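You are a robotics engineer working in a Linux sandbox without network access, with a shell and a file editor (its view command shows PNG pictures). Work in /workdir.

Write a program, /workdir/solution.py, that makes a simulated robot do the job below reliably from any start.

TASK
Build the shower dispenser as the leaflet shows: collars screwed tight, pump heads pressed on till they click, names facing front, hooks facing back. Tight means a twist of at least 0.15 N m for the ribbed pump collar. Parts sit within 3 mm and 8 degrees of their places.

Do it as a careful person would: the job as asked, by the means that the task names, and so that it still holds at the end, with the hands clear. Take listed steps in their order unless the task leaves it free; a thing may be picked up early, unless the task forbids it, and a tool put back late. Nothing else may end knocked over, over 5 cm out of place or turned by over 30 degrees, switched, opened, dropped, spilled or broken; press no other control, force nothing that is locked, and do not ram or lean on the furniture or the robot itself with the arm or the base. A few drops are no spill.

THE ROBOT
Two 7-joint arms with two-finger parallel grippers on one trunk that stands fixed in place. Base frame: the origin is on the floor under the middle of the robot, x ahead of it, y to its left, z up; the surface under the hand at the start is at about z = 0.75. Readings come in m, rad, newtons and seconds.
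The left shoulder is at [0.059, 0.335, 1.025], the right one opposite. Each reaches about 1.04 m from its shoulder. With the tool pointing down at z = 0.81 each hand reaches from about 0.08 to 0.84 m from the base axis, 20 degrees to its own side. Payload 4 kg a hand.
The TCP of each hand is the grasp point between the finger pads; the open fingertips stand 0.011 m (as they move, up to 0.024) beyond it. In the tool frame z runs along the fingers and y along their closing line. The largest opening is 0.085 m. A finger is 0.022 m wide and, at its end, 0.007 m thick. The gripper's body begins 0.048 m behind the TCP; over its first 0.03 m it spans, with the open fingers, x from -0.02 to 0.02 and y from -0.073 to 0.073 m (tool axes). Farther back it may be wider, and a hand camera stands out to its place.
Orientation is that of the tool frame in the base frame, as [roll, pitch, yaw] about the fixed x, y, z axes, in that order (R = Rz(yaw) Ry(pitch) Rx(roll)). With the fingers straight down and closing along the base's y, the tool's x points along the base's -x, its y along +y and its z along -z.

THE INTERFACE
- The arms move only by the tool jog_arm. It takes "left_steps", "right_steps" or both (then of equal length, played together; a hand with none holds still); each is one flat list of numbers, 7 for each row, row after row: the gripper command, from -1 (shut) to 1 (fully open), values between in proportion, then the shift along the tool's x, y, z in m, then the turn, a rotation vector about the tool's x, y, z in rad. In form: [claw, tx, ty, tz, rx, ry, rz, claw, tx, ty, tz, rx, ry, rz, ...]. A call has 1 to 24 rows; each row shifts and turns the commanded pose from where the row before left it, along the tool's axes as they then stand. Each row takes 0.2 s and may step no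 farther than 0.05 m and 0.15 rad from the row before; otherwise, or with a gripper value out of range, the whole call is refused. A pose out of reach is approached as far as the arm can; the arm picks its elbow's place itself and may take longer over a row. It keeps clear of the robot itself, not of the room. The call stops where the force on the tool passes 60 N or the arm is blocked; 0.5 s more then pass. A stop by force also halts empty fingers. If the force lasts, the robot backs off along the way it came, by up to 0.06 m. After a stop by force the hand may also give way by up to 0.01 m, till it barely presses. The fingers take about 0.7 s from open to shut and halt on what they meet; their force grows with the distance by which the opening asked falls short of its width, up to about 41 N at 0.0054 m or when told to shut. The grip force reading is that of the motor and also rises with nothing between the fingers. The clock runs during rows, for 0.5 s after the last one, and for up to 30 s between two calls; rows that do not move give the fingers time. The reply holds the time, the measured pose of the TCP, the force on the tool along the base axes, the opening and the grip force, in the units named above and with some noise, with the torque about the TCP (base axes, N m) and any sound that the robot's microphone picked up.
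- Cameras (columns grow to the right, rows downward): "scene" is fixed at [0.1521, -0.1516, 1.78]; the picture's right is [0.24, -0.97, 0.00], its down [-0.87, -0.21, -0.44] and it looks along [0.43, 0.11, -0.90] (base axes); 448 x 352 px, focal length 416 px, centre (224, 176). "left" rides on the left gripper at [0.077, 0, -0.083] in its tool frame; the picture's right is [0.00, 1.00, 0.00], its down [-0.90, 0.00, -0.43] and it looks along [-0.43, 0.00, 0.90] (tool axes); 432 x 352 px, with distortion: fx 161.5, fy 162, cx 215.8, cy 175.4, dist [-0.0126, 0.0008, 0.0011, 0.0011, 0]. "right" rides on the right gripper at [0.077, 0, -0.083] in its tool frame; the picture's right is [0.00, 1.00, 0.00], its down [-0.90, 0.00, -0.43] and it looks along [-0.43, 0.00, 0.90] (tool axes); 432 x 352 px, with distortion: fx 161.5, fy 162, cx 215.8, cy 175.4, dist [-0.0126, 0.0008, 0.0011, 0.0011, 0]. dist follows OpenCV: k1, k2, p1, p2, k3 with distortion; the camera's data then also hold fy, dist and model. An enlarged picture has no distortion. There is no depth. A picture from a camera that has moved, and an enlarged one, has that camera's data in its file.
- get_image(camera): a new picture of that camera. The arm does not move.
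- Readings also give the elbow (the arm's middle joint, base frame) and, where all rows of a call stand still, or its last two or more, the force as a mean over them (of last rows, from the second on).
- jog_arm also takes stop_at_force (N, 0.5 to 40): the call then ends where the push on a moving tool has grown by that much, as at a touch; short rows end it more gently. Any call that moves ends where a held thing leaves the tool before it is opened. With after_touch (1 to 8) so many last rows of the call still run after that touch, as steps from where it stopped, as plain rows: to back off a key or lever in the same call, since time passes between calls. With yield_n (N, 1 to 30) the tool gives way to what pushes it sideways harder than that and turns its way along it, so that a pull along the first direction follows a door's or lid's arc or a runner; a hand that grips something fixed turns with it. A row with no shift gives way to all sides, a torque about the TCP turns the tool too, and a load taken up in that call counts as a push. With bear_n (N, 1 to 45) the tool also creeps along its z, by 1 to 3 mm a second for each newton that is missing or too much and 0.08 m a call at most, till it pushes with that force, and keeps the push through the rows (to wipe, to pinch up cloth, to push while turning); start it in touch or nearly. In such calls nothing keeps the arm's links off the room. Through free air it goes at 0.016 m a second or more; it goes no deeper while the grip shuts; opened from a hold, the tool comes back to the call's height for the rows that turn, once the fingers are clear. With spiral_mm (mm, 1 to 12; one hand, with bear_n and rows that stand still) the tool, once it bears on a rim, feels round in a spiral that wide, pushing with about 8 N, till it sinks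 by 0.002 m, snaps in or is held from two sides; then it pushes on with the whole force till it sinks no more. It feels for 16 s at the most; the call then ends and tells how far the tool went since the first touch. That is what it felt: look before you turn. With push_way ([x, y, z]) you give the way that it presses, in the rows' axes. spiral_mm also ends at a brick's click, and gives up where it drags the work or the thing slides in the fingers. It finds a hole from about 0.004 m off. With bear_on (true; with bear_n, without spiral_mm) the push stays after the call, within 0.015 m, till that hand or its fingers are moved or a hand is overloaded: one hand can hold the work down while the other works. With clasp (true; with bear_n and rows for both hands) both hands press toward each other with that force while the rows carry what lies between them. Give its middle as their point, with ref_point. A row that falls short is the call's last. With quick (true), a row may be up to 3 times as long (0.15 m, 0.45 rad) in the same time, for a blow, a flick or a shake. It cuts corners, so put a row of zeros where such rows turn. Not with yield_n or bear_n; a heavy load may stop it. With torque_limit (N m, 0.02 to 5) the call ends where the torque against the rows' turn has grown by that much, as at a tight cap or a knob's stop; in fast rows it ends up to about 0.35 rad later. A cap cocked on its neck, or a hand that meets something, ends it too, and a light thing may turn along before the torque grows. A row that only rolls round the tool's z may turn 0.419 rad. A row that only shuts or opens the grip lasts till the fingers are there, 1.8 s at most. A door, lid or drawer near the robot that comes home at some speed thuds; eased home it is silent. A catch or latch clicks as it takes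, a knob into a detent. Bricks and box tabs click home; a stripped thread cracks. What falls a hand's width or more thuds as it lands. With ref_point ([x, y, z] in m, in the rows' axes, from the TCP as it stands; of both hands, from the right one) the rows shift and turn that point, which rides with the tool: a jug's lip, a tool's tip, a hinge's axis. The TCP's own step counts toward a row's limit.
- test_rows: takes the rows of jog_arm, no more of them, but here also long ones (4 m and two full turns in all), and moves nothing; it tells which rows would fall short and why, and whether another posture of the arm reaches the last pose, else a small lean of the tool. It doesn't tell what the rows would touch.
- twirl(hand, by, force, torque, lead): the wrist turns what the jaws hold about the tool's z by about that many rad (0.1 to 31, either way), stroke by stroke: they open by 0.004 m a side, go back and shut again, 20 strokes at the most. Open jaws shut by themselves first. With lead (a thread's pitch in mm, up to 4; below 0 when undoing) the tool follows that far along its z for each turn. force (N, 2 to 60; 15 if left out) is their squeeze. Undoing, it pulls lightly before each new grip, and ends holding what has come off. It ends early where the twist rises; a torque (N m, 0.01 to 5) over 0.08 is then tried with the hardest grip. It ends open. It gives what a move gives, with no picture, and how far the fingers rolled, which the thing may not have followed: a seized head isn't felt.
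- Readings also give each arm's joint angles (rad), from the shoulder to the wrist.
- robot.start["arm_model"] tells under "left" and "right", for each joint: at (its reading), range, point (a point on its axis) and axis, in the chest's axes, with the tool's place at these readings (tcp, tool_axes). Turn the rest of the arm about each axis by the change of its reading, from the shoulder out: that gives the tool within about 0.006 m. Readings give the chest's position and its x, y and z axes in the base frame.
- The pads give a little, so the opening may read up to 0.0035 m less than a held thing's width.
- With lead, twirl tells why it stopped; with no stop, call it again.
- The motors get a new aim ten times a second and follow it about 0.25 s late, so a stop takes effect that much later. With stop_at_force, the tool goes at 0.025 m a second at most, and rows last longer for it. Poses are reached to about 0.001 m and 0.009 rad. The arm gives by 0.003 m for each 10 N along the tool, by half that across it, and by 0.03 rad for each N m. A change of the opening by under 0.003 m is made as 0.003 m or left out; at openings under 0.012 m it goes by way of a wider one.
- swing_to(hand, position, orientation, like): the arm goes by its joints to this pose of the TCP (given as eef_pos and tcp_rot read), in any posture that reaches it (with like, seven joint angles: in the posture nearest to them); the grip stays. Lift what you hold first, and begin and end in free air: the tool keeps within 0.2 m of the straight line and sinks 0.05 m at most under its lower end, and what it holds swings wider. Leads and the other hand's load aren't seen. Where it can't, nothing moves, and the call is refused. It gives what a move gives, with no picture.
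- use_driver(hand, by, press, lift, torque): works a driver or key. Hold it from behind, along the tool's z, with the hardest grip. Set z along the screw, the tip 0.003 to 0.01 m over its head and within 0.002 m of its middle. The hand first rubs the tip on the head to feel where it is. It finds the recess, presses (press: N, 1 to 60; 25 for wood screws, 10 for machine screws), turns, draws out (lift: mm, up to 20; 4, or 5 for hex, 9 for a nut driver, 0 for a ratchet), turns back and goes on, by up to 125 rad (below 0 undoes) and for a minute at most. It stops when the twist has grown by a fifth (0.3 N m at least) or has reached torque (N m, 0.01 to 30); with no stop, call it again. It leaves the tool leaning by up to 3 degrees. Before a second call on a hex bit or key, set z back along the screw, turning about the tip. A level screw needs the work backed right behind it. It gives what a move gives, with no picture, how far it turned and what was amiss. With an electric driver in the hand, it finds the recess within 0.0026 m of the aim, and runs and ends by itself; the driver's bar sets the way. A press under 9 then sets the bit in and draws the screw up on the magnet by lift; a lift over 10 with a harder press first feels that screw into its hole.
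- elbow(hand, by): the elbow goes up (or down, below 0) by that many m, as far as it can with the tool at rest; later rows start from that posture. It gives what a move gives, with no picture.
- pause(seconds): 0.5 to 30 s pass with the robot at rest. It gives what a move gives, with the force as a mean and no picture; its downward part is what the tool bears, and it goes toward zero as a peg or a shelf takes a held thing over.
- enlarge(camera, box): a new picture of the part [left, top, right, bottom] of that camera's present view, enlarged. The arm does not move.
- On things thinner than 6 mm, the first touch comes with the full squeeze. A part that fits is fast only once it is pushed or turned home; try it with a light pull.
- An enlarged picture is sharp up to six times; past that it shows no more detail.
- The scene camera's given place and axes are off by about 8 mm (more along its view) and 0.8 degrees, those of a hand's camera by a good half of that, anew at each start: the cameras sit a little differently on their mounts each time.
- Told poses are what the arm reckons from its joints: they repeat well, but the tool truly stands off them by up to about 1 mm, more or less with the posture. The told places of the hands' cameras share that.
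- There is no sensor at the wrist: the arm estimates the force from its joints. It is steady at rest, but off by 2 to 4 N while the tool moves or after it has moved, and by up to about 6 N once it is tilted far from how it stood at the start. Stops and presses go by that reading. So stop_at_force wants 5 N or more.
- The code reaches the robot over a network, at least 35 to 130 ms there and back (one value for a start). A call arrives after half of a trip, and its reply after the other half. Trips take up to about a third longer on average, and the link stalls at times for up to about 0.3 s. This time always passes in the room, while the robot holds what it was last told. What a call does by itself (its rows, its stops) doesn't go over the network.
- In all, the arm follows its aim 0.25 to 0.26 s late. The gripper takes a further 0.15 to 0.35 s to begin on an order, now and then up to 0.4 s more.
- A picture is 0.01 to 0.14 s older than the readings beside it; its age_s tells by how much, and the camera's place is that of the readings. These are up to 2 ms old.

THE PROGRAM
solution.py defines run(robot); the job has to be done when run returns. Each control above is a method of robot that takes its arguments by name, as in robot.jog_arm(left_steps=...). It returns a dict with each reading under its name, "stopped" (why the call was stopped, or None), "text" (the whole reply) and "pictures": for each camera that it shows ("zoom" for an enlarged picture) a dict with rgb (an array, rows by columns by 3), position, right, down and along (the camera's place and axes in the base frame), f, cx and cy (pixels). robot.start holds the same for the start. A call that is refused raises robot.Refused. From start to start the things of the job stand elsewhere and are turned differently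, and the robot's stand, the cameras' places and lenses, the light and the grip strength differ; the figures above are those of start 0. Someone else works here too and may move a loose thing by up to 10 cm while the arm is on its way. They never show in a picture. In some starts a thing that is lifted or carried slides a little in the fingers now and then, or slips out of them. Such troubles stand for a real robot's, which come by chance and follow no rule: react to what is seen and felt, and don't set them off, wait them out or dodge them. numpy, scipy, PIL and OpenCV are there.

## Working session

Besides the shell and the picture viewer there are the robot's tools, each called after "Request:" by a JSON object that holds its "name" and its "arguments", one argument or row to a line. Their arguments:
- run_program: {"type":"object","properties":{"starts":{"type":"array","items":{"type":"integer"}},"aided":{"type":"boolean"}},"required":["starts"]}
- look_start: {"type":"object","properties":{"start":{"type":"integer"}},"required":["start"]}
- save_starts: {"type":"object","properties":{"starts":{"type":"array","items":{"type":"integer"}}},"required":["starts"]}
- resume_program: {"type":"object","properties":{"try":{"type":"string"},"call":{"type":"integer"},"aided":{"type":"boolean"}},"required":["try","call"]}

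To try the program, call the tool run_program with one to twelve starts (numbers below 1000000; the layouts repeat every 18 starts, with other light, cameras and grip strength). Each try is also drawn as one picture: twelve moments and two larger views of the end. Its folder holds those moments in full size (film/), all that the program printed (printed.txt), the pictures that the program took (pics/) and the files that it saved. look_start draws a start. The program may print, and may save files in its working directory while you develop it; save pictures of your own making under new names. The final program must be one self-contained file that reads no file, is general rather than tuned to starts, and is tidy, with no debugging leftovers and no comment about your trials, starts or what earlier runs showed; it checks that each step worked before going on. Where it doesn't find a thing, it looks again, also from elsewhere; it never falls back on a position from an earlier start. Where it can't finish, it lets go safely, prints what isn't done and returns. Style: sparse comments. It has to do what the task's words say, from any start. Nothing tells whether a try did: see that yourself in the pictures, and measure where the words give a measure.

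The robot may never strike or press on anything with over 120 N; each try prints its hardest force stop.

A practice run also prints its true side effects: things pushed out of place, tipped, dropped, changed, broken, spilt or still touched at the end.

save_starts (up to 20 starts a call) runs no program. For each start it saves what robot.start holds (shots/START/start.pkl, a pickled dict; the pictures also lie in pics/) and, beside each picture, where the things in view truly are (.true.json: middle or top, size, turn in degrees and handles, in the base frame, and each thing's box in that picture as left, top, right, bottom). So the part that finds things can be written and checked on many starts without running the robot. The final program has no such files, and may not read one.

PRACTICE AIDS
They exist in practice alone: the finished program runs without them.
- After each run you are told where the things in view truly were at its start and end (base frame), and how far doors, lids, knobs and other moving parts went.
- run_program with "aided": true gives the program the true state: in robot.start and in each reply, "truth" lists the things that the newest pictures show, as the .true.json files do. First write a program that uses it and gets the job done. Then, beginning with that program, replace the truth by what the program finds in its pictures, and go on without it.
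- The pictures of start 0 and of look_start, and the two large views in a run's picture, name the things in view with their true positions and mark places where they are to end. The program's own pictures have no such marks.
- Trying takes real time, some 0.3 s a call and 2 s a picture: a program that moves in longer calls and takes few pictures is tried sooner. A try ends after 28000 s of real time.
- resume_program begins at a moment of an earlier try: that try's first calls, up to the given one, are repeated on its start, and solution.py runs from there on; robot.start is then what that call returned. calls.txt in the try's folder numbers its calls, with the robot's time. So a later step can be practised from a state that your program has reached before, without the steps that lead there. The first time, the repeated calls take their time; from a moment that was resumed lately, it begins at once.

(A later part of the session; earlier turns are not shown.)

View /workdir/dev/final_sheet.png

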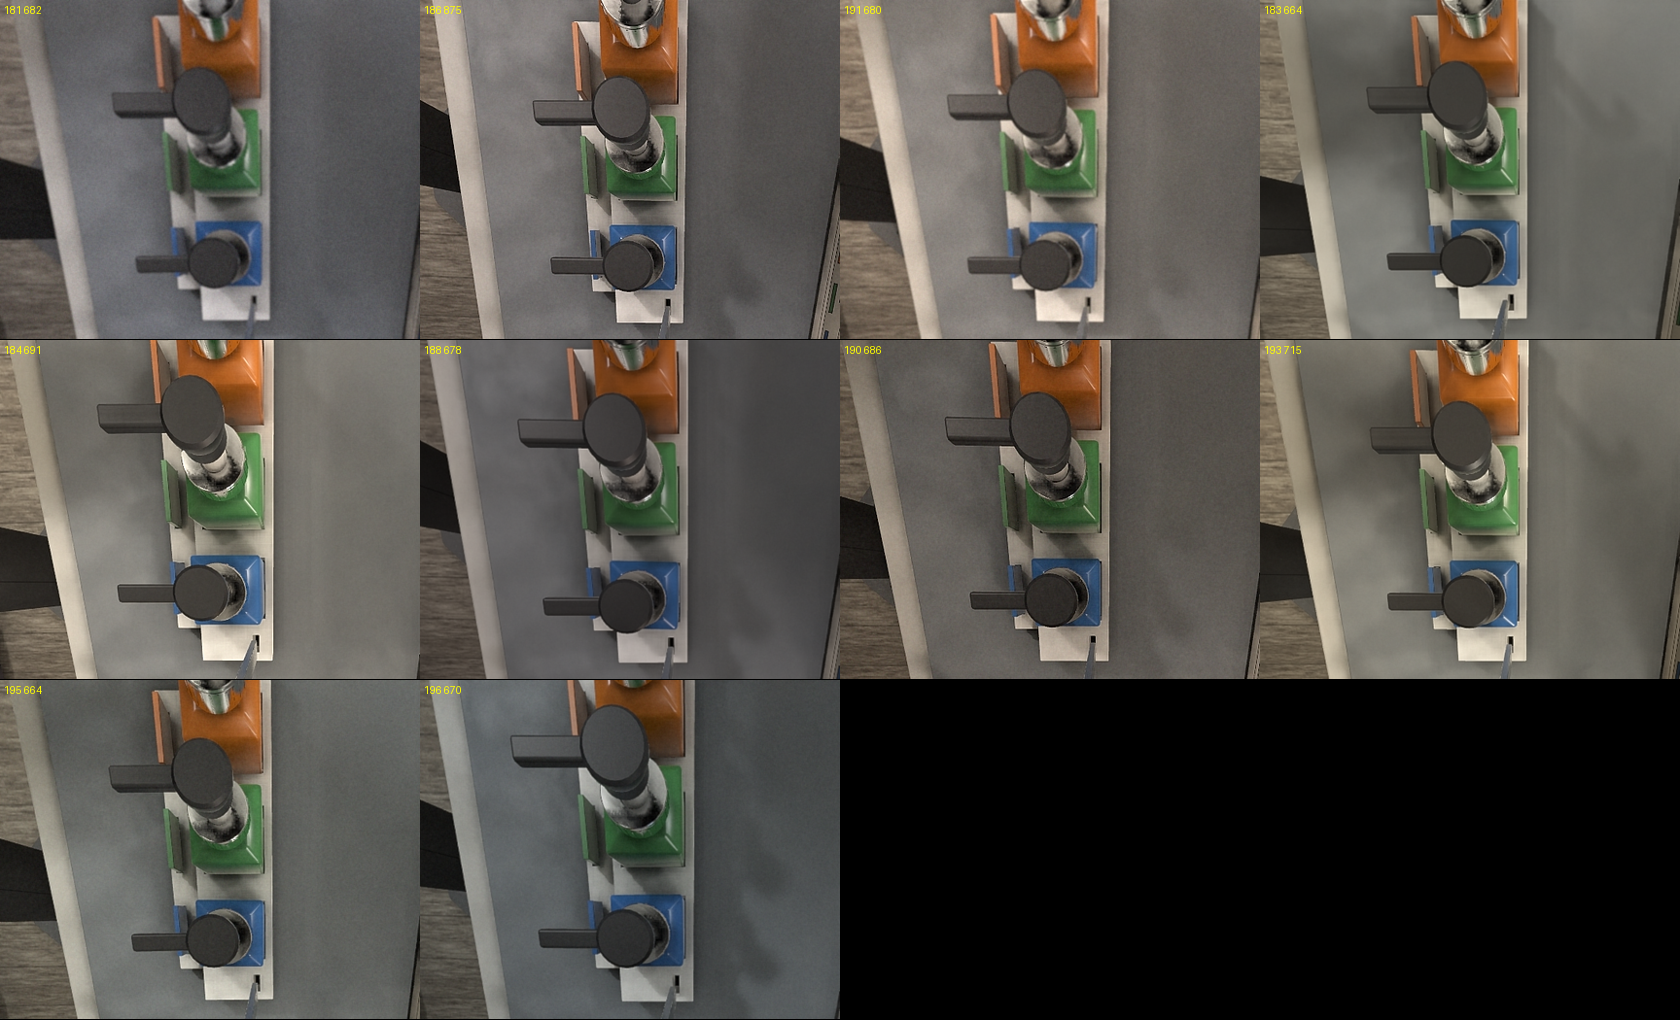

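View /workdir/dev/final_film_sheet.png

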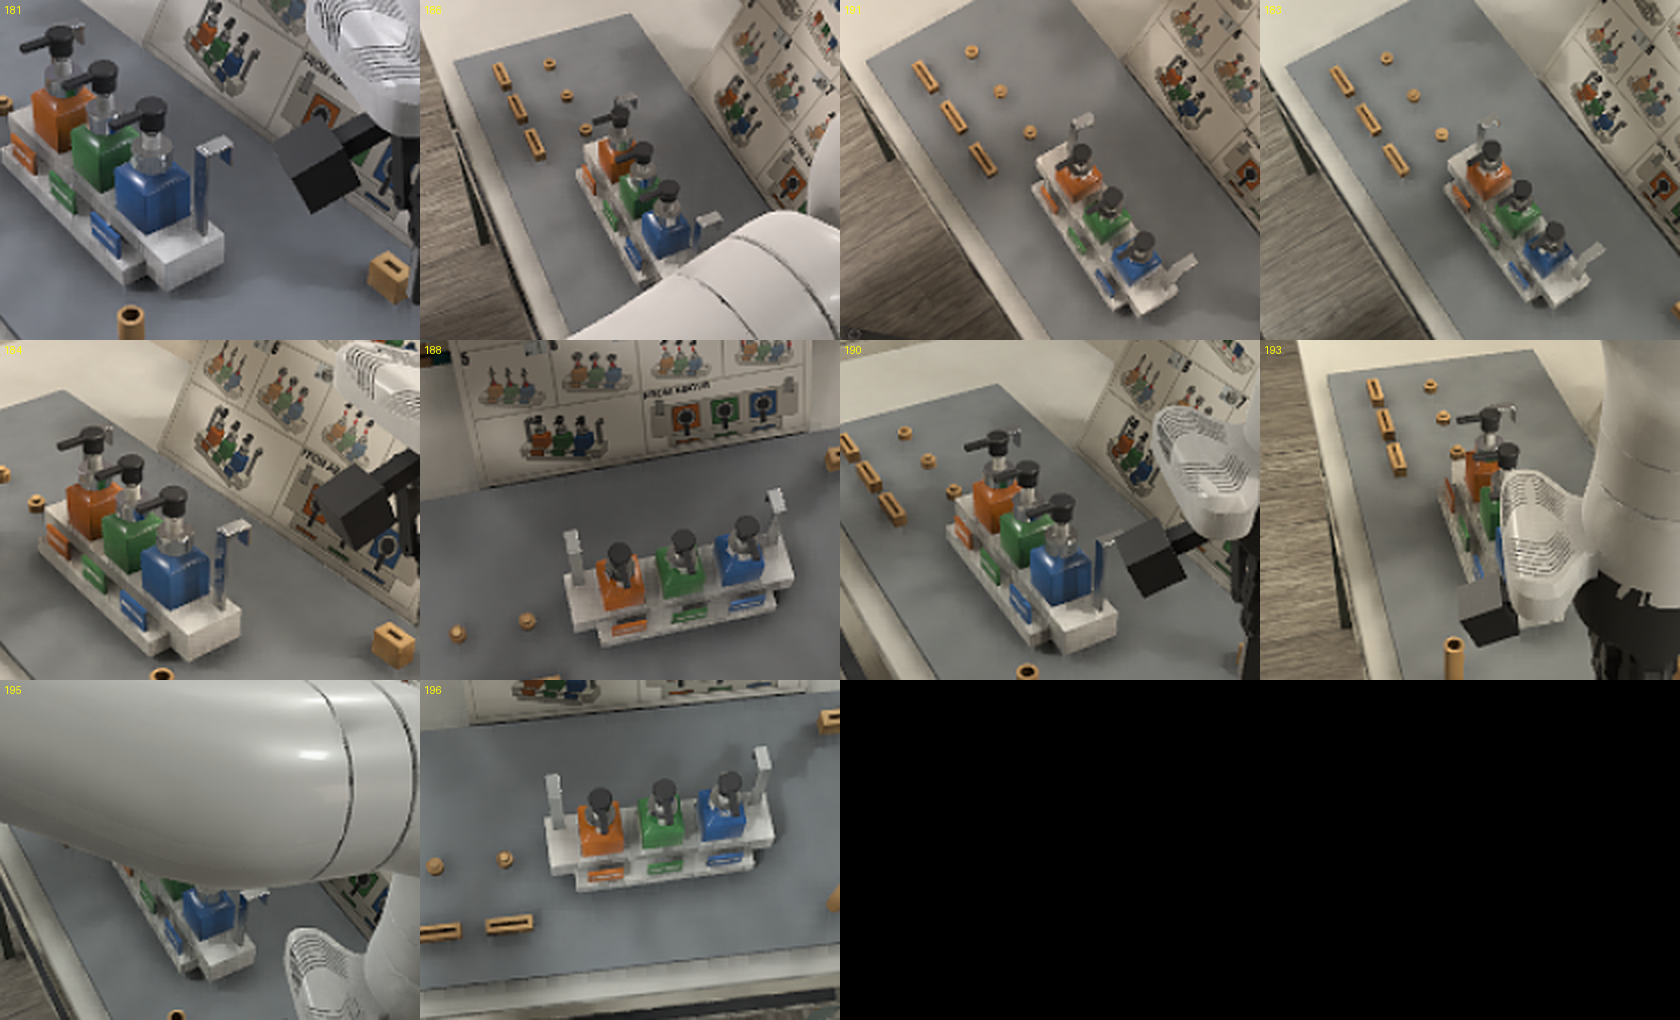

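```bash
cd /workdir && sed -n 919,1006p solution.py && sed -n 1339,1383p solution.py && python3 - <<'E'
import glob,itertools
for d in sorted(glob.glob('runs/03[45]_start*')):
    L=[l.split() for l in open(d+'/calls.txt')]
    seq=[(k,len(list(g))) for k,g in itertools.groupby(l[3] for l in L)]
    s=' '.join(('E'*n if k=='enlarge' else str(n) if k=='jog_arm' else k[:2]+str(n)) for k,n in seq)
    print(d[-3:], s[-(330 if '186' in d else 175):])
E
```

```text
    def trim(self, point, place, ways=(1, 1, 0)):
        """Brings a point fixed to the tool to a place. The arm ignores steps much under a millimetre."""
        for tolerance in (0.5 * MM, 1.1 * MM):
            error = (place - apply(self.pose, point)) * ways
            if np.linalg.norm(error) > tolerance:
                self.send([shifted(self.aim, error)] * 2)

    def bump(self, by, force=6, step=2 * MM):
        """Moves till the force rises. True if it did."""
        return self.send(self.path([shifted(self.aim, by)], step), stop_at_force=force)

    def feel(self, by, force=6, step=2 * MM):
        """Moves till a touch that is felt twice in one place, as the force reading may also jump in free air."""
        goal, last = self.aim[:3, 3] + by, np.zeros(3)
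        for _ in range(5):
            if not self.bump(goal - self.aim[:3, 3], force, step):
                return False
            if np.linalg.norm(self.pose[:3, 3] - last) < 0.8 * MM:
                break
            last = self.pose[:3, 3]
        return True

    def push(self, way, force):
        """Presses straight down. A load bends the arm outward, so past the way to go the aim leans back."""
        there = shifted(self.aim, -way * Z)
        outward = unit((there[:3, 3] - self.shoulder) * [1, 1, 0])
        poses = self.path([there, shifted(there, -0.032 * (Z + 0.15 * outward))], 3 * MM)
        self.send(poses, **({"stop_at_force": force} if force <= 40 else {}))

    def grip(self, opening):
        self.claw = float(np.clip(opening / 0.0425 - 1, -1, 1))
        self.send([self.aim])

    def take(self, soft=False):
        """Shuts the fingers on something of the expected width, afresh if it squashes and isn't meant to."""
        for _ in range(5):
            self.grip(0)
            self.gripped = self.opening
            if (0.3 * self.width if soft else self.width - 3.5 * MM) < self.gripped < self.width + 3.5 * MM:
                return True
            self.grip(self.width + 12 * MM)
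            if not 0.5 * self.width < self.gripped < self.width:
                break
        return False

    def lose(self):
        part, self.part = self.part, None
        raise Slipped(f"the {part} has slipped out")

    def check_grip(self):
        if self.opening < 0.6 * self.gripped:
            self.lose()

    def check_hold(self, axis=Z):
        if not self.knows_hold or angle_between(self.load[:3, 2], axis) > 10 * DEG:
            raise Lost(f"the {self.part} has shifted in the fingers")

    def let_go(self):
        self.part = None
        self.grip(self.width + 9 * MM)

    def sight_pads(self):
        """Corrects the camera's mount sideways by where the shut pads appear."""
        view = self.look(apply(self.pose, PADS.cloud))
        view.fingers = Shape()
        pose = fit(PADS, view.tool, [view], [0.5 * MM, 2 * MM, 0.5 * MM, 0, 0, 0], view.tool[:3, :3], 2 * MM)
        if support(PADS, pose, [view]) > 0.4:
            self.mount[0] -= (inverse(view.tool) @ pose)[1, 3]

    def look(self, points, border=8 * MM):
        """An enlarged picture that takes in the points."""
        points = np.reshape(points, (-1, 3))
        camera = self.pose @ self.CAMERA @ frame(self.mount[:3], turn(self.mount[3:]))
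        local = apply(inverse(camera), points)
        depth = np.maximum(local[:, 2:], 0.02)
        size, f = np.array([432, 352]), 161.5
        low = np.clip(((local[:, :2] - border) / depth).min(0) * f + size / 2, 0, size)
        high = np.clip(((local[:, :2] + border) / depth).max(0) * f + size / 2, 0, size)
        half = size * np.clip(((high - low) / size).max(), 1 / 6, 0.9) / 2
        middle = np.clip((low + high) / 2, half, size - half)
        box = [int(round(v)) for v in (*(middle - half), *(middle + half))]
        picture = self.link.robot.enlarge(camera=self.name, box=box)["pictures"]["zoom"]
        return View(picture, self.mount, self.pose, self.opening)


THREAD = 2.55 * WHOLE  # how far a collar turns before it meets its seat
STEPS = ([(kind, column) for kind in (PLATES, BOTTLES, SEALS) for column in (-1, 0, 1)]
         + [(kind, column) for kind in (PUMPS, COLLARS, HEADS) for column in (1, 0, -1)] + [(HOOKS, 1), (HOOKS, -1)])
    def look_in_hand(self, hand, also=()):
        """Finds how the held part sits in the fingers now. Returns the picture."""
        hand.check_grip()
        cloud = apply(hand.load, hand.part.kind.shape.cloud)
        view = hand.look(np.vstack([cloud, cloud - 6 * MM * Z, np.reshape(also, (-1, 3))]))
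        if hand.opening > 0.7 * hand.width:
            hand.hold, hand.part.quality = held_pose(hand.part.kind, hand.hold, view)
        return view

    def pick(self, hand, part, slant=0):
        kind, grasp = part.kind, self.grasp_for(hand, part, part.pose, slant)[1]
        if not grasp:
            self.miss(part, "can't be got at")
        tool, hand.width = part.pose @ grasp.pose, grasp.width
        back = (tool[2, 3] - part.cloud[:, 2].max() - 0.04) / tool[2, 2] * -tool[:3, 2]
        hand.grip(grasp.width + 12 * MM)
        self.travel(hand, shifted(tool, back))
        self.look_closely(hand, part, must_see=not slant)
        tool = part.pose @ grasp.pose
        hand.go(shifted(tool, back - 8 * MM * unit(back)))
        if not hand.feel((tool - hand.aim)[:3, 3], step=5 * MM):
            hand.trim(np.zeros(3), tool[:3, 3], (1, 1, 0.6))
        blocked = np.linalg.norm((hand.pose - tool)[:3, 3]) > (8 if kind is BOTTLES else 3) * MM
        if blocked or not hand.take(soft=slant == PINCH or kind is SEALS and not part.rest.holder):
            self.blocked += [tool] * int(blocked and self.times_missed(part) > 0)
            hand.go(shifted(hand.aim, back))
            self.miss(part, "isn't gripped")
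        self.parts.remove(part)
        hand.part, hand.hold = part, inverse(hand.pose) @ part.pose
        hand.hold[1, 3] -= apply(hand.hold, grasp.pose[:3, 3])[1]
        way = Z
        if part.rest.holder:
            way = part.pose[:3, 2]
            foot = [*apply(part.pose, Z * part.rest.hidden / 2)[:2], self.level(hand) + part.rest.height]
            self.vacant.append((kind, frame(foot, turn(Z * heading(part.pose)))))
        lift = 0.04 if kind is PLATES and part.rest.holder else max(0.012, part.rest.hidden + 0.008)
        hand.go(shifted(hand.aim, lift * way), step=8 * MM)
        view = self.look_in_hand(hand)
        if not slant:
            hand.check_hold(part.pose[:3, 2])
        if kind is PLATES:
            side, letters = lettering(hand.load, view)
            if (side > 0) == (letters is not None):
                hand.hold = spun(hand.hold, HALF)

181  EE 7 E 4 E 4 E 1 EE 7 E 2 E 7 E 3 EE 7 E 2 E 5 E 1 EE 48 E 5 E 1 EE 57 E 5 E 1 EE 2 E 58 E 5 E 1 EE 5 E 4 E 5 E 1 EE 6 E 2 E 5 E 1 EE 14 E 2 E 5 E 2 EE 4 E 2 E 6 E 1 EE 4 E 3
186 E 2 E 45 E 5 E 1 EE 40 E 4 E 1 EE 15 E 2 E 5 E 4 E 1 E 1 E 1 E 1 E 1 E 1 E 1 E 1 E 1 E 1 E 1 E 1 E 1 E 1 E 1 E 1 E 1 E 1 E 1 E 3 E 6 E 1 E 7 E 3 E 1 E 1 E 1 E 1 E 1 E 1 E 1 E 1 E 1 E 1 E 1 E 1 E 1 E 1 E 1 E 1 E 1 E 1 E 1 E 2 E 5 E 1 E 6 E 3 E 5 E 1 E 8 E 5 E 1 EE 2 E 15 E 4 E 5 E 1 EE 15 E 2 E 5 E 2 EE 5 E 2 E 5 E 1 EE 3 E 4 E 1
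191  7 E 4 E 5 E 1 EE 7 E 2 E 7 E 1 EE 7 E 2 E 5 E 2 EE 45 E 5 E 1 E 1 EE 41 E 5 E 1 EE 3 E 52 E 5 E 2 EE 6 E 4 E 5 E 1 EE 6 E 2 E 4 E 1 EE 6 E 2 E 5 E 2 EE 5 E 4 E 4 E 1 EE 5 E 1
183 EE 6 E 4 E 5 E 3 EE 7 E 4 E 5 E 1 EE 7 E 2 E 5 E 1 EE 55 E 5 E 1 EE 41 E 7 E 1 EE 40 E 5 E 1 EE 16 E 4 E 5 E 3 EE 5 E 2 E 5 E 1 EE 6 E 2 E 5 E 4 EE 4 E 4 E 5 E 1 EE 2 E 17 E 3
184 E 4 E 5 E 1 EE 7 E 4 E 5 E 1 EE 7 E 2 E 7 E 1 EE 41 E 5 E 1 EE 40 E 5 E 1 EE 3 E 46 E 5 E 1 EE 14 E 2 E 5 E 1 EE 14 E 2 E 5 E 1 EE 6 E 2 E 6 E 4 EE 5 E 4 E 4 E 1 EE 3 E 13 E 1
188 5 E 1 EE 7 E 4 E 5 E 1 EE 6 E 2 E 7 E 1 EE 7 E 2 E 5 E 1 EE 48 E 5 E 1 EE 39 E 5 E 1 EE 44 E 4 E 1 EE 6 E 3 E 5 E 1 EE 6 E 4 E 5 E 1 EE 6 E 4 E 4 E 4 EE 4 E 2 E 5 E 1 EE 4 E 1
190  E 1 EE 7 E 4 E 5 E 1 EE 7 E 2 E 7 E 1 EE 7 E 2 E 5 E 1 EE 52 E 4 E 1 EE 47 E 5 E 1 EE 43 E 5 E 1 EE 19 E 2 E 7 E 1 EE 6 E 4 E 4 E 1 EE 6 E 2 E 5 E 2 EE 5 E 3 E 7 E 1 EE 4 E 1
193  E 4 E 5 E 1 EE 7 E 4 E 4 E 3 EE 6 E 2 E 5 E 2 EE 3 E 46 E 8 E 1 EE 2 E 51 E 5 E 1 EE 43 E 5 E 1 EE 15 E 2 E 5 E 1 EE 16 E 2 E 5 E 1 EE 6 E 4 E 5 E 3 EE 7 E 4 E 5 E 1 EE 4 E 1
195  EE 7 E 4 E 6 E 1 EE 6 E 4 E 5 E 1 EE 6 E 2 E 5 E 2 EE 41 E 4 E 1 EE 3 E 57 E 5 E 1 EE 40 E 5 E 1 EE 15 E 2 E 5 E 1 EE 6 E 2 E 5 E 1 EE 6 E 2 E 5 E 2 EE 5 E 2 E 5 E 1 EE 7 E 3
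196 3 EE 6 E 2 E 5 E 1 EE 7 E 2 E 5 E 2 EE 7 E 2 E 8 E 2 EE 44 E 4 E 1 EE 40 E 4 E 1 EE 2 E 50 E 5 E 1 EE 6 E 2 E 4 E 1 EE 5 E 3 E 5 E 1 EE 6 E 2 E 4 E 4 EE 5 E 2 E 5 E 3 EE 5 E 1
```

```bash
cd /workdir && cmp solution.py runs/035_start196/solution.py && echo same; sed -n 1,18p solution.py; grep -n "#" solution.py | cut -c1-150; echo; grep -n -i "open(\|pickle\|truth\|print(\|\.save\|imwrite\|trial\|earlier" solution.py | cut -c1-150
```

```text
same
"""Builds the shower dispenser. Things are found by fitting their edges to hand-camera pictures."""
import collections
import contextlib
import functools
import itertools

import cv2
import numpy as np
from scipy.ndimage import uniform_filter
from scipy.optimize import least_squares
from scipy.spatial.distance import cdist
from scipy.spatial.transform import Rotation

MM = 0.001
DEG = np.pi / 180
X, Y, Z = np.eye(3)
DOWN = np.diag([-1.0, 1.0, -1.0])

189:# The base has its origin in the middle of its top, with x to the back; every part has its origin at its foot.
230:COLOURS = {"orange": (5, 45, 0.5), "green": (85, 165, 0.3), "blue": (190, 245, 0.35)}  # hues, least saturation
234:PINCH = 360  # in place of a slant: a grasp that is made to fit the part as it lies
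235:SLANTS = (0, 40, 90, 140, 180, PINCH)  # of the grasps, from the part's top
250:Grasp = collections.namedtuple("Grasp", "width slant pose")  # pose: the tool's, in the part's frame
353:# The part that each one goes on, and the height on that part above which it is in sight.
789:    WRIST = 0.3095  # from the tool back to the wrist
790:    FOLDED, REACH = 0.24, 0.734  # from the shoulder to the wrist
791:    POSTURE = [-0.4, 0.45, -0.9, 1.4, 0.35, 1.5, 2.55]  # joint angles that leave room to work all round
798:        self.base = None  # the base's pose as this hand's camera and arm have it
799:        self.part = self.hold = None  # what it holds, and that part's pose in the tool frame
800:        self.width = self.gripped = 0.0  # the part's width, and the opening that it was taken with
1004:THREAD = 2.55 * WHOLE  # how far a collar turns before it meets its seat
1033:        self.vacant = []  # (kind, pose) for each emptied holder
1034:        self.misses = []  # parts that weren't where they had been seen
1035:        self.blocked = []  # poses that a hand couldn't get to
1053:    # Getting about
1109:    # Finding the base, the order and the parts
1297:    # Picking up and setting down
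1436:            self.blocked.append(tool)  # till it has gone in
1510:    # Fitting
1529:        aside = 14 * MM * hand.side * Y * (kind is HEADS)  # else the spout hides the pump's stem
1614:            if tight:  # it is cocked on its thread
1637:            if kind is PUMPS:  # the fingertips would slip off its stem

1164:                print(f"Looking again, as {lost}.")
1757:                print(f"Looking again, as {lost}.")
1788:                print(f"The {hand.name} hand isn't clear, as {trouble}.")
1797:        print(f"Stopped, as {trouble}. Not done:",
```

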